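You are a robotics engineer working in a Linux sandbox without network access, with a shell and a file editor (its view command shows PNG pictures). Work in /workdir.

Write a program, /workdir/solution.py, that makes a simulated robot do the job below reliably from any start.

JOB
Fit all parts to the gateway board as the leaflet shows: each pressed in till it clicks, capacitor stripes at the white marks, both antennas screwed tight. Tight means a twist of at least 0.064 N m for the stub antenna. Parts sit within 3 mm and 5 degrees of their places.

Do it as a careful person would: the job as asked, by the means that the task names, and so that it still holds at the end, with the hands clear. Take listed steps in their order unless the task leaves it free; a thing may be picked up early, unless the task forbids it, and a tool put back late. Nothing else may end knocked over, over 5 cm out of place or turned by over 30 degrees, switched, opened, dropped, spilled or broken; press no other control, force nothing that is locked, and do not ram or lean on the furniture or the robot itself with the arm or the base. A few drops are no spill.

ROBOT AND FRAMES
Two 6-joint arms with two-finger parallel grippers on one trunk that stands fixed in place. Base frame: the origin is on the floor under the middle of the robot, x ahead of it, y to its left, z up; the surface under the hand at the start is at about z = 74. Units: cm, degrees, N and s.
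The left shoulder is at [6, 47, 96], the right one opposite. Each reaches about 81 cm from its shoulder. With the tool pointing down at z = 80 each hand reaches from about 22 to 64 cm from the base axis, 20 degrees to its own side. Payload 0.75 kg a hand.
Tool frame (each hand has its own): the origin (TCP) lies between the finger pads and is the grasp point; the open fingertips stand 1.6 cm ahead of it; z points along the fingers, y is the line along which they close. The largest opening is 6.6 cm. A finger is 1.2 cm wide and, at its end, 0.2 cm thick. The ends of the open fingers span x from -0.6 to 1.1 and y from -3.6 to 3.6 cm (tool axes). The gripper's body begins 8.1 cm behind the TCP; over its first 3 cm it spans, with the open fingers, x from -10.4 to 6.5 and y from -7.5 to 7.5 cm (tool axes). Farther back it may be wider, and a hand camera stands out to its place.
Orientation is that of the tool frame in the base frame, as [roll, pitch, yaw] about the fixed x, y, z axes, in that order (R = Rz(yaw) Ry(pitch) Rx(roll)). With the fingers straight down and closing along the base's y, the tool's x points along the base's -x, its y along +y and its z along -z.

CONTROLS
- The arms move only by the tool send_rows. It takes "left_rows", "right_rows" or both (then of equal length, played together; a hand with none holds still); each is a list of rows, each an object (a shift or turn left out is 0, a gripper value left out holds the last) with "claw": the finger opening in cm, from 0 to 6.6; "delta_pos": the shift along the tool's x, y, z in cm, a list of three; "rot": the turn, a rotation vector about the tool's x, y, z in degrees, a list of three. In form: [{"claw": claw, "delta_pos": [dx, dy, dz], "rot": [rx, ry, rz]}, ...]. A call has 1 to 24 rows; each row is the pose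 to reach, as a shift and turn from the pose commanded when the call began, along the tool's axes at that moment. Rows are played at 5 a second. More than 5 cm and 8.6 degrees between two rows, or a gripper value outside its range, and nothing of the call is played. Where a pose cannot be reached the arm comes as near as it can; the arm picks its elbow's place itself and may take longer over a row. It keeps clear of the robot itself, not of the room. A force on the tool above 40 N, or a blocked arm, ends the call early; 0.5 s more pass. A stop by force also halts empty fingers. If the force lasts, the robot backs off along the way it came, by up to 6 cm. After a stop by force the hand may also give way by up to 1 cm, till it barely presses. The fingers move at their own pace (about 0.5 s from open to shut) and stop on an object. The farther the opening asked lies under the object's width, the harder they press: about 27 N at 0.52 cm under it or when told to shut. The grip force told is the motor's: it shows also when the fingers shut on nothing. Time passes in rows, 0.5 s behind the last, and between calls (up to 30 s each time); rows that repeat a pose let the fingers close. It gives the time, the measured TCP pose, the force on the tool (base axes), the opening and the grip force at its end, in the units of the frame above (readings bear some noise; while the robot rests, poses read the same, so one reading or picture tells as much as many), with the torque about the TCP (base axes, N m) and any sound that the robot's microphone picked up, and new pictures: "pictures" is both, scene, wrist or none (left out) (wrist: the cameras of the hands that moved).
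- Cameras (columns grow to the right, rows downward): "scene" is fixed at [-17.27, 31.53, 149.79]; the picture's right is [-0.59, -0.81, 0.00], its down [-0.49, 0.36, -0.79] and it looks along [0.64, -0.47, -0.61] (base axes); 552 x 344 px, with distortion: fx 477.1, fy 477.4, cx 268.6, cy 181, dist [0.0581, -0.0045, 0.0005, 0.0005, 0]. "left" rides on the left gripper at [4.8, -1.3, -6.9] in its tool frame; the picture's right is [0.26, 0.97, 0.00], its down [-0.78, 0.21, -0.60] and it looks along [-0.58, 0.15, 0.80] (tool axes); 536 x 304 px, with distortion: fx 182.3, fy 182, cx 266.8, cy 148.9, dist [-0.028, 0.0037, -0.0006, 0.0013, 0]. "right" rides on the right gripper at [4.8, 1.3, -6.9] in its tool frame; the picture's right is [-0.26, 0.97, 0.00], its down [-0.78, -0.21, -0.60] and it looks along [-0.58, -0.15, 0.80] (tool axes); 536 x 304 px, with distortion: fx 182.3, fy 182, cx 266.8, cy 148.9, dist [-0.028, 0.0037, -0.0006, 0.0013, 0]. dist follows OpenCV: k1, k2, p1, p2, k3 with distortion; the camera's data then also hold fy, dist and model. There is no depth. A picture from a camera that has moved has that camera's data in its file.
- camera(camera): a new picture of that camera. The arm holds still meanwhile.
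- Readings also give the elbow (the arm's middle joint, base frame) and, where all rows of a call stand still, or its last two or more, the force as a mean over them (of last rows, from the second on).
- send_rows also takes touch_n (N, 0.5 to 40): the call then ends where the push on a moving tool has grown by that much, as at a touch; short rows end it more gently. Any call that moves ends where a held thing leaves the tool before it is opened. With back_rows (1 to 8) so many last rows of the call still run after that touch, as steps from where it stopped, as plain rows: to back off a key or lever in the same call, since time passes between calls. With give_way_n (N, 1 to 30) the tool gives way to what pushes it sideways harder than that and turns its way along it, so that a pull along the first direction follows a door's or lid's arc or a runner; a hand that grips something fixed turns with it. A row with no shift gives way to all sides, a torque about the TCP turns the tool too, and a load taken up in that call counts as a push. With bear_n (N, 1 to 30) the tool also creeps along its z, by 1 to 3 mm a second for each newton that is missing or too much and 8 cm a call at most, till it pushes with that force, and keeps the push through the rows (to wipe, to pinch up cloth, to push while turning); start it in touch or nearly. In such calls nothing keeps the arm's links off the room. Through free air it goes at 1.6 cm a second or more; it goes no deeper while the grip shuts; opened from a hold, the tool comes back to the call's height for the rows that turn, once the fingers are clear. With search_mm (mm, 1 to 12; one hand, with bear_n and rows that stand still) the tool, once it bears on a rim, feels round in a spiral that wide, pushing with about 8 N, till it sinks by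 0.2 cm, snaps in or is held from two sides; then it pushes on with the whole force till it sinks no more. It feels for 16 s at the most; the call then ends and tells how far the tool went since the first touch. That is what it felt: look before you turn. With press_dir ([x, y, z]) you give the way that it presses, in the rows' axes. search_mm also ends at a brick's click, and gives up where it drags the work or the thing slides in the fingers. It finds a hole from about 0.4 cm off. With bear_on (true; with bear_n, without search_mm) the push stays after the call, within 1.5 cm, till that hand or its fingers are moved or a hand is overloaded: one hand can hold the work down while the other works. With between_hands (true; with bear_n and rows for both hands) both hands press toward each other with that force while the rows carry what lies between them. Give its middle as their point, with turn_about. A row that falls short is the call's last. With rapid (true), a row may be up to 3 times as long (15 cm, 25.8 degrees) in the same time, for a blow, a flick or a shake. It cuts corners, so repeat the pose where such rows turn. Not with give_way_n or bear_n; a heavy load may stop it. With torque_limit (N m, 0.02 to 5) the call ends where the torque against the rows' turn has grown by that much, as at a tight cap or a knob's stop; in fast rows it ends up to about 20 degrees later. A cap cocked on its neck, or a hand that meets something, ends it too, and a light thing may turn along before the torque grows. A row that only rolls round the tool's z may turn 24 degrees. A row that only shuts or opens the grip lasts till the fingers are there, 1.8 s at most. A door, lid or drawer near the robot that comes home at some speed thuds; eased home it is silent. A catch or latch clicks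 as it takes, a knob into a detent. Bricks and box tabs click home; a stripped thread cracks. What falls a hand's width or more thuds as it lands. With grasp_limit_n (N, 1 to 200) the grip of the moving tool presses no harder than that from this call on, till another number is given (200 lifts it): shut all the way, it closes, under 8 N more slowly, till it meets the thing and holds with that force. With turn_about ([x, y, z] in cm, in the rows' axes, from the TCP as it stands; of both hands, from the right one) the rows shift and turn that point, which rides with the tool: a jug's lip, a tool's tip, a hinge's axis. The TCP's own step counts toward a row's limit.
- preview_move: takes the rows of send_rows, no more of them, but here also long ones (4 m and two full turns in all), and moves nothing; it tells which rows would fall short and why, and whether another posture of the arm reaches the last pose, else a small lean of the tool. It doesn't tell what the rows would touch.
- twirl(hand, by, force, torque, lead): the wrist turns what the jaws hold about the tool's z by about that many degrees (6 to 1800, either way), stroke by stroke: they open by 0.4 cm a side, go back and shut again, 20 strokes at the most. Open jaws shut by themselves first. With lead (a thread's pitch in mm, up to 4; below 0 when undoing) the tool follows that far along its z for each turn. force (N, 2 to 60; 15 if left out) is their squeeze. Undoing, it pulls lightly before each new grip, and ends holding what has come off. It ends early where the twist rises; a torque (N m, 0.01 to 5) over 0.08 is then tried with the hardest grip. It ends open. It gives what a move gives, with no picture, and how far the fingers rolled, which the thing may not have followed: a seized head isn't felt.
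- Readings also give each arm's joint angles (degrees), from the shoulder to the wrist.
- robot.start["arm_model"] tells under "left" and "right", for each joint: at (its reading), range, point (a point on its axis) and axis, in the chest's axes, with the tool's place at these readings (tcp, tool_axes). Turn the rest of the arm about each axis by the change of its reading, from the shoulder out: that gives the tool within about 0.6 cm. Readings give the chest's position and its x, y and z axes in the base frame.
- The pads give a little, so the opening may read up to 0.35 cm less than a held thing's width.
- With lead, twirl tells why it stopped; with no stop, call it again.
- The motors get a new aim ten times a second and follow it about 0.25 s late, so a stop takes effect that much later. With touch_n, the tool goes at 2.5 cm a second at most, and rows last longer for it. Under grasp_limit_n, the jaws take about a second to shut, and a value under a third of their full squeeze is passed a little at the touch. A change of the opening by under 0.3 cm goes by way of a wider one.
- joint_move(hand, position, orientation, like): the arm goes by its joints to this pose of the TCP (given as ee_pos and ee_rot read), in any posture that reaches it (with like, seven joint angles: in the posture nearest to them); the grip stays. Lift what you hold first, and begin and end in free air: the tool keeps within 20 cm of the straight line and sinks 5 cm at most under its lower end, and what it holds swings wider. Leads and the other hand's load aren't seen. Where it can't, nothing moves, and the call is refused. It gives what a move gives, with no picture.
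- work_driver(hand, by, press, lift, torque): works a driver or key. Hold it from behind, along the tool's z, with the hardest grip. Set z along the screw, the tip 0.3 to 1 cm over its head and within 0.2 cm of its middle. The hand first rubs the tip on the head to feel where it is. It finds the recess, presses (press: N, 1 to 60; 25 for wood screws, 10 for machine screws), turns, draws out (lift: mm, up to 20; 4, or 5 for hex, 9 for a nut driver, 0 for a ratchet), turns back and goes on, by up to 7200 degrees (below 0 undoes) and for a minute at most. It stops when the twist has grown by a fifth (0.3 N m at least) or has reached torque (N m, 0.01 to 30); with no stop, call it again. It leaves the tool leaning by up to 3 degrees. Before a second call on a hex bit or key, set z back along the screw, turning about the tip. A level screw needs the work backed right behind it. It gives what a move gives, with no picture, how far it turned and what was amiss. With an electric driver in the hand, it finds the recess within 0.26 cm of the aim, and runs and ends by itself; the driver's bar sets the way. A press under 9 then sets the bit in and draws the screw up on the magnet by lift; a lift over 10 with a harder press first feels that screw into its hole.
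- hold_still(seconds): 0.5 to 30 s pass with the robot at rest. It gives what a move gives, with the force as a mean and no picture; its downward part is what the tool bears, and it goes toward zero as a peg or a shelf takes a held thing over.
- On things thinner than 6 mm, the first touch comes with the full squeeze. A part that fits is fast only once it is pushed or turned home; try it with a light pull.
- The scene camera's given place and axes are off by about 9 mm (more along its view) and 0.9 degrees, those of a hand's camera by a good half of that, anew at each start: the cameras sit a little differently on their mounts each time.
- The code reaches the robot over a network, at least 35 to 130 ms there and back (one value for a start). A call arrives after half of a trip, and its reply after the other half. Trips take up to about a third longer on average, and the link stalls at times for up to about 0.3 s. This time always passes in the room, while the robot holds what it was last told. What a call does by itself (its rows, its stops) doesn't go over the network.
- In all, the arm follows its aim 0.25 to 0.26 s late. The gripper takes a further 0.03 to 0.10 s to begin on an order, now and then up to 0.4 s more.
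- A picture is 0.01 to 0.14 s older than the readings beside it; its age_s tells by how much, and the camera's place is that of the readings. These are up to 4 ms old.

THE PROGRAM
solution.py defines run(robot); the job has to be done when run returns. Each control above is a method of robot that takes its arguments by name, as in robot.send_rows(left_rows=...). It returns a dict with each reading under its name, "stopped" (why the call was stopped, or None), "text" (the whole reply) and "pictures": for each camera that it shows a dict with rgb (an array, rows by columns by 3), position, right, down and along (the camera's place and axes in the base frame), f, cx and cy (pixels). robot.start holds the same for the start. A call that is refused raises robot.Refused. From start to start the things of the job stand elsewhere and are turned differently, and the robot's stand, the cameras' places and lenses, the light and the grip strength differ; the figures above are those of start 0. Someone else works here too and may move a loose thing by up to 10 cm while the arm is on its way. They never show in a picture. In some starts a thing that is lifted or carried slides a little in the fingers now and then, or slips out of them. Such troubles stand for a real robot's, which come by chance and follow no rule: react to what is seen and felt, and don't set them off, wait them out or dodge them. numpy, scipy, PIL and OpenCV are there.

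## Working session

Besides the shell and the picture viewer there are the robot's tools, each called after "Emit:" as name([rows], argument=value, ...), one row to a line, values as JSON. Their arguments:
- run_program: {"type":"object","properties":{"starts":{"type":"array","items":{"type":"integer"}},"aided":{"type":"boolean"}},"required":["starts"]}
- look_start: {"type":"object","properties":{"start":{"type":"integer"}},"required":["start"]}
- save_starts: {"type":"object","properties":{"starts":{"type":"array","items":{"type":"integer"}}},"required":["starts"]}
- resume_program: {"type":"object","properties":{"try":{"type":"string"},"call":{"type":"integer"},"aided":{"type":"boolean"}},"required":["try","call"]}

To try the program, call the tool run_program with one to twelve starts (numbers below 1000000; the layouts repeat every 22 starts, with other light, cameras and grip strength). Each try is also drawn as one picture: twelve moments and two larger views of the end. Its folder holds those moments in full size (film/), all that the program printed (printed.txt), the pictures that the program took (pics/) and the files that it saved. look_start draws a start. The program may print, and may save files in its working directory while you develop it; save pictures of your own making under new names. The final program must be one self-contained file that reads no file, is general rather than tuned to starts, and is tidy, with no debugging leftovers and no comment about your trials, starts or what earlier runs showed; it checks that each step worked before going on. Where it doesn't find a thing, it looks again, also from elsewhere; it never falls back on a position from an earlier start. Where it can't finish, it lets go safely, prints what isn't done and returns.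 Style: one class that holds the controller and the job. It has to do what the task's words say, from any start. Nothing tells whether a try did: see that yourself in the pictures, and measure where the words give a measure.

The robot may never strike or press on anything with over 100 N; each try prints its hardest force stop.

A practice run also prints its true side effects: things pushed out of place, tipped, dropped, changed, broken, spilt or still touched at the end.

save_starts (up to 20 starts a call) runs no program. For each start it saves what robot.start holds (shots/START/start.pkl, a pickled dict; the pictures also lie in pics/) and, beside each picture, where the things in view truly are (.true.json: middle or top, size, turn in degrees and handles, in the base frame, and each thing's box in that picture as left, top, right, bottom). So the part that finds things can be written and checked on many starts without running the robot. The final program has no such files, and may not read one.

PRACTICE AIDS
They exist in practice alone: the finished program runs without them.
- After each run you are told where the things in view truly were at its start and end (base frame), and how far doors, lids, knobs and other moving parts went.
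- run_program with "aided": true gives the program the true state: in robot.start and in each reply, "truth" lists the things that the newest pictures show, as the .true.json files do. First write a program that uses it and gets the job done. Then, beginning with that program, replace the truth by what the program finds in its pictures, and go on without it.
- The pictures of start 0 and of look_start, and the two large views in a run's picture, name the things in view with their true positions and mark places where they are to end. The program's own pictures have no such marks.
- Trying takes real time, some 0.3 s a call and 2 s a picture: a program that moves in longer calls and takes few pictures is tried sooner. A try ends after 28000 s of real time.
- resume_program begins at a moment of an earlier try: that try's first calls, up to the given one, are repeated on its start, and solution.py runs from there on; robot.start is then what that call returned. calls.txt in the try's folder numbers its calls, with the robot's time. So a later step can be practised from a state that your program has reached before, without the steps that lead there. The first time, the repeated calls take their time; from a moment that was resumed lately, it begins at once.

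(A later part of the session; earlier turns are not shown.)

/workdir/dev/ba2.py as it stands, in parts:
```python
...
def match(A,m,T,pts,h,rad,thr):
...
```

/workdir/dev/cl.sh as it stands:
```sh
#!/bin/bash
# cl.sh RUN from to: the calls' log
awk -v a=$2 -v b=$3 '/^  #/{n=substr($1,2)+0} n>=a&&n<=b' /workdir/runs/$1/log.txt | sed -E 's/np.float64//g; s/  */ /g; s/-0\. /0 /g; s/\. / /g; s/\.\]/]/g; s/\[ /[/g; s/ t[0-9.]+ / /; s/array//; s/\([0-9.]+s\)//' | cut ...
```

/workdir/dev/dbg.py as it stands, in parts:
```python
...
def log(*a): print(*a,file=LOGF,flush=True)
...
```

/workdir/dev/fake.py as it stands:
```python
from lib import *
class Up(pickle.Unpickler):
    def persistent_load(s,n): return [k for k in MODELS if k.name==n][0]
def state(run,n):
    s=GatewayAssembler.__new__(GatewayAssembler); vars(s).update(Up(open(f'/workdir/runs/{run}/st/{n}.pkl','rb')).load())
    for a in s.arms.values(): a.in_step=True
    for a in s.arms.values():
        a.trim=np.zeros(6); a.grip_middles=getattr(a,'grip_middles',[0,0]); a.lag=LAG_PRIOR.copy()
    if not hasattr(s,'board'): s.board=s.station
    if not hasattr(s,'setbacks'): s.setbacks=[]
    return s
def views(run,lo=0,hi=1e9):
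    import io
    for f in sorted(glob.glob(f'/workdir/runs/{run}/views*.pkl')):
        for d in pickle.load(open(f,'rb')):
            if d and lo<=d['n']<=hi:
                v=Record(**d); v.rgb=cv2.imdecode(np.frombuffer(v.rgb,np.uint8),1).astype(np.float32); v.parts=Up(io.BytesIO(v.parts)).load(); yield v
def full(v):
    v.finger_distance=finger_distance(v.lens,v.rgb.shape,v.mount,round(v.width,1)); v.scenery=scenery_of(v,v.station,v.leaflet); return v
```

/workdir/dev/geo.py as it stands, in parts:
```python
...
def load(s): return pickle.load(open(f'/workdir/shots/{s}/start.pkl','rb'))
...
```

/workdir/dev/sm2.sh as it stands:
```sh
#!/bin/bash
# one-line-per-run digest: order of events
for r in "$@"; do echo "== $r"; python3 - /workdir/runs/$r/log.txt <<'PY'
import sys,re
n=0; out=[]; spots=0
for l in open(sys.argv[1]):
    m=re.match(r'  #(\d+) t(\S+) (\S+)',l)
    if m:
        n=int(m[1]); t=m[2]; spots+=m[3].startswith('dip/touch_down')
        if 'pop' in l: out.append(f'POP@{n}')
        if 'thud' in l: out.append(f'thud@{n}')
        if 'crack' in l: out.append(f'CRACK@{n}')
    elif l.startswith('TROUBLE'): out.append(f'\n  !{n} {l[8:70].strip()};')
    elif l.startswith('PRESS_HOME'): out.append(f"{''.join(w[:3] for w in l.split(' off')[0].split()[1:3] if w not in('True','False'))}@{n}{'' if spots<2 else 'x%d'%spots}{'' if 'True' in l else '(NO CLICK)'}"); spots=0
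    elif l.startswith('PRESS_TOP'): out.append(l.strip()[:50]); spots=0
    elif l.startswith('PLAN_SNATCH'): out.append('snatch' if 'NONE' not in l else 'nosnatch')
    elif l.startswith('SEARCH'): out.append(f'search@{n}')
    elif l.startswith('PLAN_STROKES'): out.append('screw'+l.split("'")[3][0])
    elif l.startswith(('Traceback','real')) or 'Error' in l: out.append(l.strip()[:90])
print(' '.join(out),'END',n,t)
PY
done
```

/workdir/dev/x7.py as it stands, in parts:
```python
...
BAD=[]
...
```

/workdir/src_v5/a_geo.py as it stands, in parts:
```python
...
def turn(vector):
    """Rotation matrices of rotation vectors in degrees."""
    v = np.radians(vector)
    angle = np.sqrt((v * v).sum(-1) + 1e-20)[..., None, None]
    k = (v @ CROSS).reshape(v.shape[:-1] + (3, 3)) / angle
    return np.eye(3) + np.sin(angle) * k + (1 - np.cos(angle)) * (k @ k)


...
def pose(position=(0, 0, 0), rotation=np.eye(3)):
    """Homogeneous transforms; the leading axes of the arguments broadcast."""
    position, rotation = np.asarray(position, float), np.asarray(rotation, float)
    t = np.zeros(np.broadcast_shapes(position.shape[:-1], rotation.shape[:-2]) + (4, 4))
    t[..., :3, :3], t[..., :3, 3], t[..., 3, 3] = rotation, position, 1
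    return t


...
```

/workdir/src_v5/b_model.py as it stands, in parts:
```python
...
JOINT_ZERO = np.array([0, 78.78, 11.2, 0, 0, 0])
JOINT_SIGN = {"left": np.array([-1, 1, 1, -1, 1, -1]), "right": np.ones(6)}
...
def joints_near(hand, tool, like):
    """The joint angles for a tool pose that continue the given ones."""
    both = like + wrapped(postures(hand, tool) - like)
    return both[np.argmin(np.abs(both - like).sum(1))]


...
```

Emit:
run_program(starts=[1,3,10,11,13,14,15,16,17,18], aided=true)

```text
start 1: the program ran to its end; ended at 1536 s after 585 calls; force stops 0; side effects: gate plug four is still touched; picture: runs/027_start1/film.png
truly, at the start (base frame, cm): medium shield can middle [49.6, 20.3, 74.6], turned -151.0 degrees; small shield can middle [44.0, -75.7, 75.0], turned 128.0 degrees; long shield can middle [60.8, 3.9, 74.9], turned 37.0 degrees; heat sink middle [67.7, -52.5, 75.0], turned -16.0 degrees; heat sink middle [49.5, 3.3, 75.5], turned -75.0 degrees; blade fuse middle [30.9, -31.5, 74.2], turned 113.0 degrees; blade fuse middle [35.8, -38.5, 74.2], turned -142.0 degrees; three-way terminal plug middle [33.3, -64.0, 75.2], turned -55.0 degrees; four-way terminal plug middle [55.7, 18.9, 75.2], turned -78.0 degrees; five-way terminal plug middle [63.0, -42.1, 75.2], turned -118.0 degrees; plug-in relay middle [53.7, -3.9, 76.2], turned 158.0 degrees; plug-in relay middle [46.7, -47.5, 75.2], turned 90.0 degrees; plug-in relay middle [62.1, -6.4, 75.7], turned -148.0 degrees; capacitor middle [51.3, -52.6, 76.2], turned 26.0 degrees; capacitor middle [30.6, -51.6, 75.1], turned 127.0 degrees; radio card middle [50.7, -59.5, 75.1], turned -103.0 degrees
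truly, at the end (base frame, cm): medium shield can middle [53.8, -24.0, 77.2], turned -91.0 degrees; small shield can middle [53.8, -29.2, 77.2], turned -90.0 degrees; long shield can middle [53.8, -35.2, 77.2], turned -90.0 degrees; heat sink middle [48.0, -26.2, 77.9], turned -90.0 degrees; heat sink middle [18.9, -1.7, 75.0], turned 53.0 degrees; three-way terminal plug middle [33.3, -64.0, 75.2], turned -55.0 degrees; four-way terminal plug middle [41.0, -1.1, 82.4], turned -36.0 degrees; five-way terminal plug middle [63.0, -42.1, 75.2], turned -118.0 degrees; plug-in relay middle [53.7, -3.9, 76.2], turned 158.0 degrees; plug-in relay middle [46.7, -47.5, 75.2], turned 90.0 degrees; plug-in relay middle [62.1, -6.4, 75.7], turned -148.0 degrees; capacitor middle [51.3, -52.6, 76.2], turned 26.0 degrees; capacitor middle [30.6, -51.6, 75.1], turned 127.0 degrees; radio card middle [50.7, -59.5, 75.1], turned -103.0 degrees; radio card middle [26.7, 1.4, 74.6], turned -70.0 degrees; stub antenna middle [43.5, -8.7, 77.4], turned -90.0 degrees
ENOUGH
t 1536.0 seated 6

start 3: the program ran to its end; ended at 1114 s after 520 calls; force stops 0; side effects: gate plug four is still touched; picture: runs/027_start3/film.png
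truly, at the start (base frame, cm): medium shield can middle [51.9, 5.4, 75.1], turned 94.0 degrees; small shield can middle [60.4, -38.8, 74.9], turned -29.0 degrees; long shield can middle [66.0, -17.8, 74.6], turned -95.0 degrees; heat sink middle [36.0, -70.0, 75.0], turned -5.0 degrees; heat sink middle [34.2, 23.5, 75.0], turned -5.0 degrees; blade fuse middle [32.0, -23.7, 74.2], turned -51.0 degrees; blade fuse middle [49.0, 26.6, 74.2], turned -78.0 degrees; three-way terminal plug middle [52.8, -44.1, 75.7], turned 15.0 degrees; four-way terminal plug middle [61.8, 7.3, 74.7], turned 88.0 degrees; five-way terminal plug middle [40.5, -58.2, 75.7], turned 162.0 degrees; plug-in relay middle [48.4, 13.6, 76.2], turned -74.0 degrees; plug-in relay middle [29.5, -47.3, 75.7], turned -22.0 degrees; plug-in relay middle [31.4, -11.1, 75.7], turned -131.0 degrees; capacitor middle [72.4, -38.0, 75.1], turned -68.0 degrees; capacitor middle [57.3, -39.6, 75.7], turned -29.0 degrees; radio card middle [46.0, -49.5, 75.1], turned -125.0 degrees
truly, at the end (base frame, cm): medium shield can middle [53.8, -14.0, 77.2], turned -90.0 degrees; small shield can middle [53.8, -19.2, 77.2], turned 90.0 degrees; long shield can middle [53.8, -25.2, 77.2], turned -90.0 degrees; heat sink middle [48.0, -16.2, 77.9], turned 90.0 degrees; heat sink middle [48.0, -21.6, 77.9], turned -90.0 degrees; three-way terminal plug middle [42.0, -8.4, 78.0], turned -90.0 degrees; four-way terminal plug middle [31.4, -0.4, 89.0], turned 174.0 degrees; five-way terminal plug middle [42.0, -17.3, 77.9], turned -90.0 degrees; plug-in relay middle [48.4, 13.6, 76.2], turned -74.0 degrees; plug-in relay middle [29.5, -47.3, 75.7], turned -22.0 degrees; plug-in relay middle [31.4, -11.1, 75.7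], turned -131.0 degrees; capacitor middle [72.4, -38.0, 75.1], turned -68.0 degrees; capacitor middle [86.8, -48.6, 75.1], turned 164.0 degrees; radio card middle [46.0, -49.5, 75.1], turned -125.0 degrees; radio card middle [48.3, -2.5, 74.9], turned 0.0 degrees; stub antenna middle [43.5, 1.3, 77.4], turned -90.0 degrees
ENOUGH
t 1114.2 seated 9

start 10: the program ran to its end; ended at 703 s after 241 calls; force stops 0; side effects: none; picture: runs/027_start10/film.png
truly, at the start (base frame, cm): medium shield can middle [33.5, 13.1, 74.6], turned 105.0 degrees; small shield can middle [30.5, -55.0, 74.6], turned -62.0 degrees; long shield can middle [65.7, -8.2, 74.6], turned -140.0 degrees; heat sink middle [55.0, -53.0, 75.5], turned -178.0 degrees; heat sink middle [58.5, 8.7, 75.5], turned -88.0 degrees; blade fuse middle [65.1, -42.3, 74.2], turned -14.0 degrees; blade fuse middle [68.2, -17.5, 74.2], turned 88.0 degrees; three-way terminal plug middle [48.9, -63.8, 75.7], turned -146.0 degrees; four-way terminal plug middle [56.6, 1.6, 75.7], turned 43.0 degrees; five-way terminal plug middle [69.1, -28.2, 75.2], turned 104.0 degrees; plug-in relay middle [43.8, 27.0, 75.7], turned 20.0 degrees; plug-in relay middle [51.2, -68.7, 76.2], turned 0.0 degrees; plug-in relay middle [54.6, 24.8, 75.2], turned 167.0 degrees; capacitor middle [60.5, -53.1, 76.4], turned -90.0 degrees; capacitor middle [35.3, -41.9, 75.1], turned 73.0 degrees; radio card middle [35.9, -74.9, 74.6], turned 137.0 degrees
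truly, at the end (base frame, cm): medium shield can middle [58.8, -19.0, 77.2], turned 89.0 degrees; small shield can middle [58.8, -24.2, 77.2], turned 90.0 degrees; long shield can middle [75.7, -7.6, 74.6], turned 86.0 degrees; heat sink middle [55.0, -53.0, 75.5], turned -178.0 degrees; heat sink middle [58.5, 8.7, 75.5], turned -88.0 degrees; blade fuse middle [65.1, -42.3, 74.2], turned -14.0 degrees; blade fuse middle [68.2, -17.5, 74.2], turned 88.0 degrees; three-way terminal plug middle [48.9, -63.8, 75.7], turned -146.0 degrees; four-way terminal plug middle [56.6, 1.6, 75.7], turned 43.0 degrees; five-way terminal plug middle [69.1, -28.2, 75.2], turned 104.0 degrees; plug-in relay middle [43.8, 27.0, 75.7], turned 20.0 degrees; plug-in relay middle [51.2, -68.7, 76.2], turned 0.0 degrees; plug-in relay middle [54.6, 24.8, 75.2], turned 167.0 degrees; capacitor middle [60.5, -53.1, 76.4], turned -90.0 degrees; capacitor middle [35.3, -41.9, 75.1], turned 73.0 degrees; radio card middle [35.9, -74.9, 74.6], turned 137.0 degrees
ENOUGH
t 703.3 seated 2

start 11: the program ran to its end; ended at 2716 s after 1325 calls; force stops 0; side effects: none; picture: runs/027_start11/film.png
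truly, at the start (base frame, cm): medium shield can middle [57.9, 28.7, 75.1], turned 24.0 degrees; small shield can middle [60.1, -24.9, 74.6], turned -94.0 degrees; long shield can middle [27.1, 14.1, 74.6], turned 13.0 degrees; heat sink middle [66.5, -42.3, 75.0], turned 178.0 degrees; heat sink middle [68.8, 17.3, 75.0], turned 51.0 degrees; blade fuse middle [55.1, -41.5, 74.7], turned 85.0 degrees; blade fuse middle [35.8, 7.7, 74.2], turned 5.0 degrees; three-way terminal plug middle [35.0, -31.6, 75.2], turned -174.0 degrees; four-way terminal plug middle [50.2, 28.5, 75.7], turned 86.0 degrees; five-way terminal plug middle [40.6, -29.7, 75.7], turned 20.0 degrees; plug-in relay middle [61.3, 9.3, 75.7], turned 9.0 degrees; plug-in relay middle [50.3, -49.1, 76.2], turned -34.0 degrees; plug-in relay middle [30.6, 22.7, 75.7], turned 147.0 degrees; capacitor middle [60.9, -34.0, 75.1], turned 65.0 degrees; capacitor middle [52.7, -26.9, 75.1], turned -94.0 degrees; radio card middle [26.9, -12.6, 74.6], turned -29.0 degrees
truly, at the end (base frame, cm): medium shield can middle [53.8, -4.0, 77.2], turned 90.0 degrees; small shield can middle [53.8, -9.2, 77.2], turned -90.0 degrees; long shield can middle [53.8, -15.2, 77.2], turned -90.0 degrees; heat sink middle [48.0, -6.2, 77.9], turned -90.0 degrees; heat sink middle [48.0, -11.6, 77.9], turned 90.0 degrees; blade fuse middle [42.4, -11.6, 77.8], turned 90.0 degrees; blade fuse middle [42.3, -14.2, 77.8], turned 90.0 degrees; three-way terminal plug middle [42.0, 1.6, 78.0], turned -90.0 degrees; four-way terminal plug middle [41.9, -2.4, 77.9], turned -90.0 degrees; five-way terminal plug middle [41.9, -7.3, 77.9], turned -90.0 degrees; plug-in relay middle [42.3, -22.2, 78.6], turned -90.0 degrees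; plug-in relay middle [42.4, -17.0, 78.5], turned -90.0 degrees; plug-in relay middle [42.4, -19.6, 78.5], turned 90.0 degrees; capacitor middle [48.0, -1.5, 77.8], turned -90.0 degrees; capacitor middle [48.0, 1.9, 77.8], turned -90.0 degrees; radio card middle [48.0, -16.8, 78.5], turned -90.0 degrees
All parts clicked in, and both antennas are tight.
t 2716.4 seated 19

start 13: the program ran to its end; ended at 3226 s after 1213 calls; force stops 0; side effects: none; picture: runs/027_start13/film.png
truly, at the start (base frame, cm): medium shield can middle [47.0, 25.2, 74.6], turned -152.0 degrees; small shield can middle [51.2, -77.8, 74.6], turned -57.0 degrees; long shield can middle [69.6, -22.1, 74.6], turned -81.0 degrees; heat sink middle [40.1, -29.9, 75.0], turned 54.0 degrees; heat sink middle [57.4, 0.5, 75.5], turned -23.0 degrees; blade fuse middle [56.2, -74.9, 74.2], turned 23.0 degrees; blade fuse middle [40.1, -0.5, 74.2], turned -11.0 degrees; three-way terminal plug middle [60.8, -41.7, 74.9], turned -180.0 degrees; four-way terminal plug middle [31.3, 2.3, 75.2], turned 35.0 degrees; five-way terminal plug middle [67.1, -28.2, 75.2], turned -173.0 degrees; plug-in relay middle [52.3, -6.1, 75.3], turned -50.0 degrees; plug-in relay middle [39.1, -75.4, 75.7], turned 58.0 degrees; plug-in relay middle [66.6, 8.2, 74.8], turned -172.0 degrees; capacitor middle [64.0, -59.3, 75.5], turned 134.0 degrees; capacitor middle [44.5, -42.0, 75.4], turned 123.0 degrees; radio card middle [35.8, -38.3, 74.6], turned -27.0 degrees
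truly, at the end (base frame, cm): medium shield can middle [24.9, -0.9, 74.6], turned 69.0 degrees; small shield can middle [58.8, -24.2, 77.2], turned 0.0 degrees; long shield can middle [58.8, -30.2, 77.2], turned -89.0 degrees; heat sink middle [53.0, -21.2, 77.9], turned 90.0 degrees; heat sink middle [53.0, -26.6, 77.9], turned -89.0 degrees; three-way terminal plug middle [19.1, 0.9, 74.7], turned -115.0 degrees; four-way terminal plug middle [46.9, -17.5, 78.0], turned -90.0 degrees; five-way terminal plug middle [47.0, -22.3, 77.9], turned -90.0 degrees; plug-in relay middle [47.4, -34.5, 78.5], turned 90.0 degrees; plug-in relay middle [47.4, -32.0, 78.5], turned -90.0 degrees; plug-in relay middle [47.4, -37.2, 78.5], turned -90.0 degrees; capacitor middle [53.0, -13.1, 77.8], turned -90.0 degrees; capacitor middle [35.9, -28.0, 75.1], turned 44.0 degrees; radio card middle [35.8, -38.3, 74.6], turned -27.0 degrees; radio card middle [53.2, 21.3, 74.9], turned -158.0 degrees; stub antenna middle [48.5, -3.7, 77.4], turned -90.0 degrees
Not done: medium can in SH1, 3-way plug in J1, capacitor in C2, orange radio card in M1, purple radio card in M2, antenna in ANT1, antenna in ANT2.
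t 3226.0 seated 12

start 14: the program ran to its end; ended at 2108 s after 1025 calls; force stops 0; side effects: gate card is still touched; picture: runs/027_start14/film.png
truly, at the start (base frame, cm): medium shield can middle [51.0, 26.2, 75.1], turned -107.0 degrees; small shield can middle [33.8, -32.4, 74.6], turned -18.0 degrees; long shield can middle [29.8, 37.0, 74.6], turned 4.0 degrees; heat sink middle [60.2, -33.5, 75.3], turned -113.0 degrees; heat sink middle [31.9, 25.4, 75.0], turned 11.0 degrees; blade fuse middle [47.6, -42.1, 74.7], turned 33.0 degrees; blade fuse middle [64.9, 22.2, 74.2], turned -106.0 degrees; three-way terminal plug middle [60.8, -23.1, 75.2], turned 175.0 degrees; four-way terminal plug middle [62.5, 7.9, 75.2], turned 63.0 degrees; five-way terminal plug middle [34.7, -21.1, 75.2], turned -117.0 degrees; plug-in relay middle [29.3, 1.3, 75.7], turned -117.0 degrees; plug-in relay middle [56.9, -52.5, 76.2], turned 26.0 degrees; plug-in relay middle [34.4, 42.1, 75.7], turned -88.0 degrees; capacitor middle [47.7, -32.7, 76.1], turned -166.0 degrees; capacitor middle [48.6, -40.1, 75.6], turned 63.0 degrees; radio card middle [48.9, -56.2, 74.9], turned -97.0 degrees
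truly, at the end (base frame, cm): medium shield can middle [53.8, -4.0, 77.2], turned -90.0 degrees; small shield can middle [53.8, -9.2, 77.2], turned 90.0 degrees; long shield can middle [53.8, -15.2, 77.2], turned -90.0 degrees; heat sink middle [48.0, -6.2, 77.9], turned -90.0 degrees; heat sink middle [48.0, -11.6, 77.9], turned -90.0 degrees; three-way terminal plug middle [41.9, 1.5, 78.0], turned -90.0 degrees; four-way terminal plug middle [41.9, -2.6, 77.9], turned -90.0 degrees; five-way terminal plug middle [41.9, -7.4, 78.0], turned -90.0 degrees; plug-in relay middle [42.3, -19.6, 78.5], turned -90.0 degrees; plug-in relay middle [42.3, -17.0, 78.5], turned 90.0 degrees; plug-in relay middle [42.3, -22.2, 78.5], turned -90.0 degrees; capacitor middle [47.9, 1.9, 77.8], turned -90.0 degrees; capacitor middle [48.0, -1.5, 77.9], turned -90.0 degrees; radio card middle [47.9, -16.9, 78.6], turned -90.0 degrees; radio card middle [31.0, -1.0, 92.2], turned 173.0 degrees; stub antenna middle [40.1, 11.6, 75.0], turned -100.0 degrees
ENOUGH
t 2107.6 seated 16

start 15: the program ran to its end; ended at 1988 s after 1016 calls; force stops 0; side effects: none; picture: runs/027_start15/film.png
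truly, at the start (base frame, cm): medium shield can middle [63.8, 8.5, 74.6], turned -170.0 degrees; small shield can middle [34.7, -23.6, 74.6], turned -173.0 degrees; long shield can middle [50.0, 12.7, 75.1], turned -3.0 degrees; heat sink middle [63.9, -32.2, 75.0], turned -9.0 degrees; heat sink middle [28.6, 20.7, 75.0], turned 94.0 degrees; blade fuse middle [67.4, -52.9, 74.2], turned 131.0 degrees; blade fuse middle [31.5, 7.0, 74.2], turned -17.0 degrees; three-way terminal plug middle [27.7, -47.2, 75.2], turned -175.0 degrees; four-way terminal plug middle [36.0, -13.5, 75.2], turned 82.0 degrees; five-way terminal plug middle [41.7, -69.1, 75.2], turned -86.0 degrees; plug-in relay middle [35.4, -0.8, 75.7], turned -148.0 degrees; plug-in relay middle [45.4, -46.9, 76.2], turned -103.0 degrees; plug-in relay middle [54.1, 0.6, 76.2], turned 131.0 degrees; capacitor middle [68.6, -41.3, 75.1], turned 98.0 degrees; capacitor middle [38.3, -41.6, 75.1], turned 40.0 degrees; radio card middle [54.8, -44.1, 75.1], turned 167.0 degrees
truly, at the end (base frame, cm): medium shield can middle [53.8, -14.0, 77.2], turned -90.0 degrees; small shield can middle [53.8, -19.2, 77.2], turned -90.0 degrees; long shield can middle [53.8, -25.2, 77.2], turned -90.0 degrees; heat sink middle [48.0, -21.6, 77.9], turned -90.0 degrees; heat sink middle [48.0, -16.2, 77.9], turned -90.0 degrees; three-way terminal plug middle [42.0, -8.4, 77.9], turned -91.0 degrees; four-way terminal plug middle [41.9, -12.5, 78.0], turned -89.0 degrees; five-way terminal plug middle [41.9, -17.3, 77.9], turned -89.0 degrees; plug-in relay middle [42.4, -27.0, 78.5], turned 90.0 degrees; plug-in relay middle [42.4, -29.6, 78.5], turned 90.0 degrees; capacitor middle [48.0, -8.1, 77.8],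 turned -90.0 degrees; capacitor middle [48.0, -11.5, 77.9], turned -90.0 degrees; radio card middle [48.0, -26.8, 78.6], turned -90.0 degrees; radio card middle [48.0, -31.4, 78.6], turned -90.0 degrees; stub antenna middle [43.5, 1.3, 77.4], turned -90.0 degrees; stub antenna middle [54.0, -8.0, 79.9], turned -129.0 degrees
ENOUGH
t 1988.3 seated 17

start 16: the program ran to its end; ended at 1932 s after 1023 calls; force stops 1, the hardest at 43 N; side effects: gate capacitor is still touched; picture: runs/027_start16/film.png
truly, at the start (base frame, cm): medium shield can middle [34.5, 0.2, 74.6], turned -119.0 degrees; small shield can middle [62.1, -5.2, 74.6], turned -168.0 degrees; long shield can middle [33.2, 13.7, 74.6], turned -101.0 degrees; heat sink middle [31.7, -31.3, 75.0], turned 154.0 degrees; heat sink middle [31.7, 21.8, 75.0], turned -97.0 degrees; blade fuse middle [69.3, -47.0, 74.2], turned -82.0 degrees; blade fuse middle [52.7, 19.5, 74.7], turned 36.0 degrees; three-way terminal plug middle [43.1, -29.4, 75.7], turned -122.0 degrees; four-way terminal plug middle [39.6, 19.9, 75.6], turned 161.0 degrees; five-way terminal plug middle [35.7, -57.8, 75.2], turned -164.0 degrees; plug-in relay middle [45.5, 27.4, 76.2], turned -148.0 degrees; plug-in relay middle [47.1, -63.4, 75.7], turned 2.0 degrees; plug-in relay middle [29.4, -7.9, 75.7], turned 177.0 degrees; capacitor middle [64.8, -23.4, 75.1], turned 39.0 degrees; capacitor middle [34.0, -13.9, 75.1], turned -101.0 degrees; radio card middle [59.9, -43.3, 74.9], turned 17.0 degrees
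truly, at the end (base frame, cm): medium shield can middle [53.8, -4.0, 77.2], turned -89.0 degrees; small shield can middle [52.8, -9.6, 77.7], turned 0.0 degrees; long shield can middle [53.8, -15.2, 77.2], turned -90.0 degrees; heat sink middle [48.0, -11.6, 77.9], turned -90.0 degrees; heat sink middle [48.0, -6.2, 77.9], turned 90.0 degrees; blade fuse middle [42.3, -11.6, 77.8], turned 90.0 degrees; blade fuse middle [42.3, -14.2, 77.8], turned 90.0 degrees; three-way terminal plug middle [41.9, 1.6, 78.0], turned -90.0 degrees; four-way terminal plug middle [41.9, -2.6, 78.0], turned -91.0 degrees; five-way terminal plug middle [41.9, -7.4, 77.9], turned -90.0 degrees; plug-in relay middle [42.3, -17.0, 78.5], turned -90.0 degrees; plug-in relay middle [42.3, -19.7, 78.5], turned 90.0 degrees; plug-in relay middle [42.4, -22.2, 78.5], turned -90.0 degrees; capacitor middle [64.8, -23.4, 75.1], turned 39.0 degrees; capacitor middle [35.8, -27.2, 88.3], turned 115.0 degrees; radio card middle [59.9, -43.3, 74.9], turned 17.0 degrees
ENOUGH
t 1932.2 seated 13

start 17: the program ran to its end; ended at 2270 s after 1093 calls; force stops 0; side effects: none; picture: runs/027_start17/film.png
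truly, at the start (base frame, cm): medium shield can middle [58.4, 12.8, 75.1], turned 90.0 degrees; small shield can middle [54.0, -60.8, 75.1], turned -157.0 degrees; long shield can middle [29.6, 7.5, 74.6], turned 161.0 degrees; heat sink middle [70.9, -43.8, 75.0], turned -135.0 degrees; heat sink middle [50.7, 17.6, 75.5], turned -144.0 degrees; blade fuse middle [28.8, -45.1, 74.2], turned -153.0 degrees; blade fuse middle [39.4, 4.5, 74.5], turned 6.0 degrees; three-way terminal plug middle [62.0, -26.5, 75.2], turned 111.0 degrees; four-way terminal plug middle [61.9, -10.4, 75.2], turned 59.0 degrees; five-way terminal plug middle [61.8, -60.2, 75.2], turned 110.0 degrees; plug-in relay middle [62.7, 5.8, 74.8], turned -117.0 degrees; plug-in relay middle [33.9, -62.9, 75.7], turned 74.0 degrees; plug-in relay middle [35.4, -8.0, 75.7], turned 152.0 degrees; capacitor middle [57.9, -38.7, 75.6], turned -10.0 degrees; capacitor middle [30.0, -33.0, 75.1], turned 72.0 degrees; radio card middle [39.4, -44.2, 74.9], turned 81.0 degrees
truly, at the end (base frame, cm): medium shield can middle [53.8, -14.0, 77.2], turned -90.0 degrees; small shield can middle [53.8, -19.2, 77.2], turned 180.0 degrees; long shield can middle [53.8, -25.2, 77.2], turned 90.0 degrees; heat sink middle [48.0, -16.2, 77.9], turned -90.0 degrees; heat sink middle [48.0, -21.6, 77.9], turned 90.0 degrees; blade fuse middle [42.4, -21.6, 77.9], turned -90.0 degrees; blade fuse middle [42.3, -24.2, 77.9], turned -90.0 degrees; three-way terminal plug middle [42.0, -8.4, 77.9], turned -91.0 degrees; four-way terminal plug middle [41.9, -12.5, 78.0], turned -89.0 degrees; five-way terminal plug middle [41.9, -17.3, 77.9], turned -90.0 degrees; plug-in relay middle [42.3, -32.2, 78.5], turned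 90.0 degrees; plug-in relay middle [42.3, -29.6, 78.6], turned 90.0 degrees; plug-in relay middle [42.4, -27.0, 78.5], turned 90.0 degrees; capacitor middle [48.0, -11.5, 77.8], turned -90.0 degrees; capacitor middle [48.0, -8.1, 77.8], turned -90.0 degrees; radio card middle [48.0, -26.8, 78.6], turned -90.0 degrees
ENOUGH
t 2270.3 seated 17

start 18: the program ran to its end; ended at 2542 s after 1199 calls; force stops 0; side effects: gate card is still touched; picture: runs/027_start18/film.png
truly, at the start (base frame, cm): medium shield can middle [40.6, -1.1, 74.6], turned -77.0 degrees; small shield can middle [70.7, -23.9, 74.6], turned 138.0 degrees; long shield can middle [38.2, -19.7, 74.6], turned 123.0 degrees; heat sink middle [50.6, -71.2, 75.3], turned -137.0 degrees; heat sink middle [51.3, 6.5, 75.5], turned -170.0 degrees; blade fuse middle [53.5, -55.1, 74.7], turned -62.0 degrees; blade fuse middle [51.4, -0.1, 74.7], turned 59.0 degrees; three-way terminal plug middle [29.7, -39.6, 75.2], turned -152.0 degrees; four-way terminal plug middle [69.2, -17.2, 75.2], turned -36.0 degrees; five-way terminal plug middle [68.8, -40.8, 75.2], turned -35.0 degrees; plug-in relay middle [35.2, 20.2, 75.7], turned 170.0 degrees; plug-in relay middle [49.3, -64.8, 76.2], turned 1.0 degrees; plug-in relay middle [54.2, 14.9, 76.2], turned 67.0 degrees; capacitor middle [53.5, -52.1, 75.6], turned -142.0 degrees; capacitor middle [29.2, -28.6, 75.1], turned -175.0 degrees; radio card middle [52.3, -64.2, 75.5], turned 11.0 degrees
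truly, at the end (base frame, cm): medium shield can middle [58.8, -19.0, 77.2], turned -90.0 degrees; small shield can middle [58.8, -24.2, 77.2], turned 179.0 degrees; long shield can middle [58.8, -30.2, 77.2], turned 90.0 degrees; heat sink middle [53.0, -21.2, 77.9], turned 89.0 degrees; heat sink middle [53.0, -26.6, 77.9], turned -90.0 degrees; blade fuse middle [47.3, -29.2, 77.8], turned -90.0 degrees; three-way terminal plug middle [46.9, -13.4, 77.9], turned -90.0 degrees; four-way terminal plug middle [46.9, -17.6, 78.0], turned -89.0 degrees; five-way terminal plug middle [46.9, -22.4, 78.0], turned -89.0 degrees; plug-in relay middle [47.4, -37.2, 78.5], turned 90.0 degrees; plug-in relay middle [47.4, -32.0, 78.6], turned -90.0 degrees; plug-in relay middle [47.4, -34.6, 78.5], turned 90.0 degrees; capacitor middle [25.0, -10.5, 75.1], turned 119.0 degrees; capacitor middle [52.9, -13.1, 77.9], turned -90.0 degrees; radio card middle [45.1, 20.6, 81.3], turned 29.0 degrees; radio card middle [35.4, -30.9, 75.7], turned -30.0 degrees
ENOUGH
t 2541.9 seated 14
```

```bash
cd /workdir/dev; sort -k2 -n /tmp/mem.log | tail -1; grep -h "^TROUBLE" ../runs/027_*/log.txt | cut -c1-70 | sort | uniq -c | sort -rn | head -20; ./sm2.sh 027_start10 027_start1 | cut -c1-150
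```

```text
04:47 1973
     75 TROUBLE it found no way there; nothing moved
     16 TROUBLE no hand can look there
      8 TROUBLE no way to grasp the long can
      2 TROUBLE the small can has shifted in the fingers
      2 TROUBLE the red fuse has shifted in the fingers
      2 TROUBLE the left hand lost its part
      2 TROUBLE the capacitor does not sit in the hand as planned
      2 TROUBLE the capacitor does not go into C2
      1 TROUBLE the small can does not go into SH2
      1 TROUBLE the medium can is not gripped as it should be
      1 TROUBLE the heat sink has shifted in the fingers
      1 TROUBLE the capacitor is not gripped as it should be
      1 TROUBLE the capacitor has shifted in the fingers
      1 TROUBLE the 4-way plug does not sit in the hand as planned
      1 TROUBLE the 3-way plug has been moved
== 027_start10
medcan@74 snatch 
  !88 it found no way there; nothing moved; 
  !91 it found no way there; nothing moved; 
  !94 it found no way there; nothing moved; 
  !97 it found no way there; nothing moved; thud@98 smacan@116 nosnatch 
  !128 no way to grasp the long can; nosnatch 
  !131 no way to grasp the long can; nosnatch 
  !134 no way to grasp the long can; nosnatch 
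  !137 no way to grasp the long can; nosnatch 
  !140 no way to grasp the long can; nosnatch 
  !143 no way to grasp the long can; search@145 search@150 search@155 search@197 search@230 nosnatch 
  !234 no way to grasp the long can; nosnatch 
  !237 no way to grasp the long can; real 999.9454214572906 cpu 200.175285062 mem 266 END 237 703.3
== 027_start1
smacan@69 loncan@111 medcan@149 heasin@171 
  !185 it found no way there; nothing moved; 
  !205 it found no way there; nothing moved; 
  !224 it found no way there; nothing moved; 
  !276 the heat sink has shifted in the fingers; 
  !279 it found no way there; nothing moved; 
  !282 it found no way there; nothing moved; 
  !285 it found no way there; nothing moved; thud@286 search@299 search@304 search@308 search@312 search@317 search@346 
  !358 it found no way there; nothing moved; 
  !361 it found no way there; nothing moved; 
  !364 it found no way there; nothing moved; 
  !367 it found no way there; nothing moved; thud@368 search@374 search@380 search@411 search@424 search@430 search@433 search@438 search@464 search@4
  !574 it found no way there; nothing moved; real 1984.494933128357 cpu 362.500018358 mem 260 END 574 1536.0
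```

```bash
cd /workdir/dev; ./cl.sh 027_start10 82 99 150; cat > t111.py <<'E'
from fake import *
import sys,re
for run in sorted(glob.glob('/workdir/runs/027_*')):
    C=pickle.load(open(run+'/calls.pkl','rb')); n=0; bad=[]
    for l in open(run+'/log.txt'):
        m=re.match(r'  #(\d+)',l)
        if m: n=int(m[1]); h=l.split()[3][0]
        if 'found no way' in l: bad.append((n,h))
    Q=lambda r,h:(np.delete(r[h+'_joint angles'],2)*JOINT_SIGN[h]-JOINT_ZERO).round().astype(int)
    ok=[(k['hand'][0],Q(C[i-1][2],k['hand']),Q(r,k['hand'])) for i,(nm,k,r) in enumerate(C) if nm=='joint_move']
    ok=[o for o in ok if o[1][4]*o[2][4]<0]
    print(run[-7:],'crossings ok',len(ok),'refused',len(bad))
    if run.endswith(('t1','t14','t17')):
        for o in ok[:6]: print('   ok',*o)
        for n,h in bad[:8]: print('   bad',n,h,Q(C[n-1][2],{'l':'left','r':'right'}[h]))
E
python t111.py
```

```text
 #82 creep/pick r [12.36 16.55 0.48] z [0.53 0.34 -0.77] F [-1 -2 4] w 3.9 0.0 
 #83 creep/line_up r [12.25 16.44 0.36] z [0.53 0.34 -0.78] F [-6 -4 -1] w 3.9 0.1 
 #84 creep/line_up r [12.33 16.61 0.47] z [0.53 0.35 -0.77] F [7 4 -3] w 3.9 0.1 
 #85 creep/pick r [12.2 16.52 -0.71] z [0.53 0.34 -0.78] F [-12 -8 5] w 3.9 0.0 
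 #86 rest/pick r [12.26 16.53 -0.65] z [0.53 0.34 -0.77] F [1 2 -0] w 2.41 26.9 
 #87 lift/pick r* [12.78 16.88 0.73] rv [-0.6 -1.1 123 ] F [18 13 -7] w 2.41 27.3 
REFIT 1 [0.01 0 0.01 0.01 0 0.01] 
 #88 travel/go_over r* [4.95 20.94 5.84] rv [11.5 -15.4 121.1] F [13 10 -6] w 2.39 27.5 
TROUBLE it found no way there; nothing moved
 #89 rest/recover r* [4.95 20.98 5.93] rv [11.4 -15.7 121.3] F [1 3 -1] w 2.39 27.2 
 #90 lift/recover r* [5.35 20.49 8.65] rv [11.1 -15.8 121.3] F [2 2 -6] w 2.39 27.4 
 #91 travel/go_over r* [4.43 20.53 8.84] rv [12.3 -17.4 120.1] F [13 8 -5] w 2.39 27.1 
TROUBLE it found no way there; nothing moved
 #92 rest/recover r* [4.48 20.58 8.92] rv [12.2 -17.8 120.1] F [1 3 1] w 2.39 27.1 
 #93 lift/recover r* [4.77 20.05 11.44] rv [12.3 -18 120.1] F [-2 0 -6] w 2.39 27.1 
 #94 travel/go_over r* [3.76 20.14 11.42] rv [13.3 -19.8 118.9] F [10 8 -5] w 2.39 26.8 
TROUBLE it found no way there; nothing moved
 #95 rest/recover r* [3.75 20.13 11.43] rv [13.3 -19.8 118.8] F [-7 -5 -0] w 2.39 26.6 
 #96 lift/recover r* [4.15 19.51 13.9 ] rv [13 -19.8 118.9] F [-1 0 -6] w 2.39 26.9 
 #97 travel/go_over r* [3.16 19.54 13.71] rv [14 -21.3 117.6] F [12 6 -4] w 2.39 27.1 
TROUBLE it found no way there; nothing moved
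 #98 rest/let_go r [2.65 18.69 15.3 ] z [0.53 0.57 -0.63] F [-1 -1 -3] w 3.36 0.0 heard: thud
 #99 lift/let_go r [3.3 17.63 18.84] z [0.53 0.56 -0.64] F [-1 0 -6] w 3.36 0.2 
CHECKPOINT 99 small can [30 -55.2 74.5] up[0.01 0 1 ] m1.01 cpu 69
_start1 crossings ok 10 refused 11
   ok r [ 14 -73 116  94  14   3] [ 33 -67 112 113 -14   2]
   ok r [  21  -62  107 -133  -14   -5] [  24  -67  121 -124   14   -6]
   ok l [-59 -16  29 -33  14 124] [-63 -16  29 -84 -14  66]
   ok l [-49 -32  63 140 -14  18] [-54 -42  81  86  14  78]
   ok r [ 39 -78 127 -47  14  85] [ 29 -83 139 -85 -14  44]
   ok r [-23 -71 113 129 -14 -16] [-37 -71 116 102  14 -13]
   bad 185 r [ 47 -47  81   0  14  -3]
   bad 205 r [ 28 -63 108  59  14  38]
   bad 224 r [ 28 -62 108  58  14  39]
   bad 279 r [ 28 -68 119  69 -14 -37]
   bad 282 r [ 27 -72 118  87 -12 -56]
   bad 285 r [ 26 -77 117 109 -12 -78]
   bad 358 r [ 51 -62 106  11  14 119]
   bad 361 r [ 50 -67 109  -1  14 118]
start10 crossings ok 4 refused 4
start11 crossings ok 12 refused 10
start13 crossings ok 22 refused 8
start14 crossings ok 11 refused 7
   ok r [ 41 -67 104  50  14  45] [ 53 -53  98  80 -14  54]
   ok r [ 49 -52  86  72 -14 -25] [ 53 -51  87  -7  14 -53]
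   ok l [ -34  -50   91  -52   14 -144] [ -42  -53  101  -76  -14 -133]
   ok l [ -39  -62  110  -73  -14 -109] [-27 -74 111 -52  14 -72]
   ok r [ 26 -71 117  73  14  69] [ 40 -73 121  93 -14  24]
   ok r [ 59 -75 116  77 -14 -44] [ 58 -71 111  45  14 -41]
   bad 646 r [ 40 -56  96 -62  14  70]
   bad 667 r [ 26 -74 122   7  14  71]
   bad 916 r [ 22 -75 126 -77 -14   6]
   bad 934 r [ 22 -79 128  81  14  39]
   bad 1012 r [ 56 -59 104 -79 -13  55]
   bad 1015 r [ 56 -64 104 -97 -12  72]
   bad 1018 r [  57  -67  103 -114  -13   92]
start15 crossings ok 14 refused 5
start16 crossings ok 13 refused 7
start17 crossings ok 14 refused 1
   ok l [ -50  -46   73  -36   14 -129] [-58 -34  60 -92 -14 -54]
   ok l [-63 -31  56 -83 -14  13] [-60 -34  59 -16  14  49]
   ok l [-53 -34  62  74  14  52] [-46 -36  66 132 -14  21]
   ok l [-28 -52  98  78 -14  82] [-19 -67 103  56  14  55]
   ok r [ 28 -68 108 -35  14  17] [ 42 -53 105 -51 -14  24]
   ok r [ 49 -53  97 -75 -14  40] [ 48 -50  88 -61  14  17]
   bad 756 r [ 43 -60 102  62  14  -1]
start18 crossings ok 30 refused 11
_start3 crossings ok 9 refused 11
```

```bash
cd /workdir/dev; cat > t112.py <<'E'
from fake import *
import sys,re,collections
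S=collections.Counter(); H=[]
for run in sorted(glob.glob('/workdir/runs/02[4-7]_*')):
    try: C=pickle.load(open(run+'/calls.pkl','rb'))
    except Exception: continue
    n=0; held={}
    for l in open(run+'/log.txt'):
        m=re.match(r'  #(\d+)',l)
        if m: n=int(m[1]); h=l.split()[3]; held[n]=h
        if 'found no way' in l: S['refused',h]+=1
    Q=lambda r,h:(np.delete(r[h+'_joint angles'],2)*JOINT_SIGN[h]-JOINT_ZERO).round().astype(int)
    for i,(nm,k,r) in enumerate(C):
        if nm=='joint_move' and i:
            h=k['hand']; a,b=Q(C[i-1][2],h),Q(r,h); S['ok',held.get(i+1),a[4]*b[4]<0]+=1
            if '*' in held.get(i+1,''): H.append((a,b,round(r['clock']-C[i-1][2]['clock'],1)))
print(S); print(*H[:8],sep='\n')
E
python t112.py; grep -n "joint_move" ../runs/027_start10/calls.txt | head; sed -n 86,92p ../runs/027_start10/calls.txt | cut -c1-300
```

```text
Counter({('ok', 'r', np.True_): 79, ('refused', 'r*'): 67, ('ok', 'l', np.True_): 35, ('ok', 'r', np.False_): 29, ('ok', 'r*', np.True_): 20, ('refused', 'l*'): 8, ('ok', 'l*', np.True_): 5, ('ok', 'l', np.False_): 2, ('ok', 'r*', np.False_): 1, ('ok', 'l*', np.False_): 1})
(array([ 23, -70, 125,  54, -22, -40]), array([ 23, -70, 125,  53, -22, -38]), 0.8)
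(array([  1, -77, 135, -53, -14,  10]), array([ 11, -70, 119, -44,  14,  -8]), 1.3)
(array([-45, -82, 131,  34,  14, -50]), array([-38, -71, 136,  22, -13, -22]), 1.3)
(array([ -54,  -87,  123, -112,  -14,   74]), array([ -54,  -85,  121, -107,   -8,   66]), 1.1)
(array([ 11, -65, 109,  -6,  14,  43]), array([ 20, -80, 135, -28, -13,  32]), 1.3)
(array([ 24, -81, 136, -32, -14,  33]), array([ 32, -69, 115,  -8,  14,  40]), 1.4)
(array([-47, -45,  84,  72,  14, -41]), array([-49, -47,  89,  92, -14, -59]), 1.4)
(array([   0,  -39,   64, -102,  -14,  -30]), array([ 14, -43,  71, -79,  14, -40]), 1.3)
1:1 1.5 s joint_move
2:2 3.0 s joint_move
7:7 13.0 s joint_move
14:14 33.8 s joint_move
23:23 63.0 s joint_move
28:28 77.9 s joint_move
86 238.9 s send_rows
87 240.3 s send_rows
88 242.2 s send_rows
89 243.1 s send_rows
90 244.4 s send_rows
91 245.6 s send_rows
92 246.4 s send_rows
```

```bash
cd /workdir/dev; cat > t113.py <<'E'
from fake import *
import sys,re,collections
OK=[];BAD=[]
for run in sorted(glob.glob('/workdir/runs/02[56]_*')):
    C=pickle.load(open(run+'/calls.pkl','rb'))
    Q=lambda r,h:(np.delete(r[h+'_joint angles'],2)*JOINT_SIGN[h]-JOINT_ZERO)
    cmd={}
    for i,(nm,k,r) in enumerate(C):
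        if nm=='joint_move': cmd[k['hand']]=pose(k['position'],Rotation.from_euler('xyz',k['orientation'],degrees=True).as_matrix()); continue
        if nm!='send_rows': continue
        h='left' if 'left_rows' in k else 'right'
        if cmd.get(h) is None: continue
        P=[cmd[h]@pose(x['delta_pos'],turn(np.array(x['rot']))) for x in k[h+'_rows']]
        q=[joints_near(h,cmd[h],Q(C[i-1][2],h))]
        for p in P: q.append(joints_near(h,p,2*q[-1]-q[-2] if len(q)>1 else q[-1]))
        q=np.array(q); end=Q(r,h); cmd[h]=P[-1]
        bad='out of reach' in r['text'] or np.abs(end-q[-1]).max()>8
        j=np.nonzero(q[1:,4]*q[:-1,4]<0)[0]
        if len(j):
            j=j[0]; (BAD if bad else OK).append((run[-10:],i+1,q[j,3:].round(1),q[j+1,3:].round(1),q[-1,3:].round(),end[3:].round(),len(P),round(r['clock']-C[i-1][2]['clock'],1),'OOR'*('out of reach' in r['text'])))
        if r['stopped'] or 'out of reach' in r['text']: cmd[h]=None
print(len(OK),len(BAD))
for b in BAD[:14]: print(*b)
a=np.array([[min(abs(o[2][1]),abs(o[3][1])),abs(o[2][1]-o[3][1]),abs(o[2][0]-o[3][0]),o[7]-.2*o[6]] for o in OK]); print(np.percentile(a,[0,10,50,90,100],axis=0))
E
python t113.py
```

```text
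Traceback (most recent call last):
  File "/workdir/dev/t113.py", line 14, in <module>
    q=[joints_near(h,cmd[h],Q(C[i-1][2],h))]
                            ~^^^^^^^^^^^^^
  File "/workdir/dev/t113.py", line 6, in <lambda>
    Q=lambda r,h:(np.delete(r[h+'_joint angles'],2)*JOINT_SIGN[h]-JOINT_ZERO)
                            ~^^^^^^^^^^^^^^^^^^^
KeyError: 'right_joint angles'
```

```bash
cd /workdir/dev; python - <<'E'
import pickle
C=pickle.load(open('/workdir/runs/026_start1/calls.pkl','rb')); print([ (c[0],list(c[2])[:3]) for c in C if 'right_joint angles' not in c[2]][:3])
E
sed -i "s/    Q=lambda r,h/    C=[c for c in C if c[0]!='preview_move']\n    Q=lambda r,h/" t113.py; python t113.py
```

```text
[('camera', ['stopped', 'text', 'taken'])]Traceback (most recent call last):
  File "/workdir/dev/t113.py", line 15, in <module>
    q=[joints_near(h,cmd[h],Q(C[i-1][2],h))]
                            ~^^^^^^^^^^^^^
  File "/workdir/dev/t113.py", line 7, in <lambda>
    Q=lambda r,h:(np.delete(r[h+'_joint angles'],2)*JOINT_SIGN[h]-JOINT_ZERO)
                            ~^^^^^^^^^^^^^^^^^^^
KeyError: 'right_joint angles'
```

```bash
cd /workdir/dev; sed -i "s/c\[0\]!='preview_move'/c[0]!='camera'/" t113.py; python t113.py
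```

```text
162 2
026_start1 697 [ 54.    5.1 -49.6] [ 58.7  -0.4 -51. ] [ 34. -30. -14.] [ 52.   1. -44.] 15 2.1 OOR
26_start10 623 [43.   1.3 -7.9] [ 49.3  -3.4 -14. ] [ 64. -43. -17.] [33.  1.  2.] 16 0.9 OOR
[[ 0.    1.8   0.    0.5 ]
 [ 0.3   3.01  2.3   0.6 ]
 [ 1.15  5.1   4.75  0.8 ]
 [ 2.4   8.49  7.6   1.29]
 [ 5.2  11.5  13.6   4.5 ]]
```

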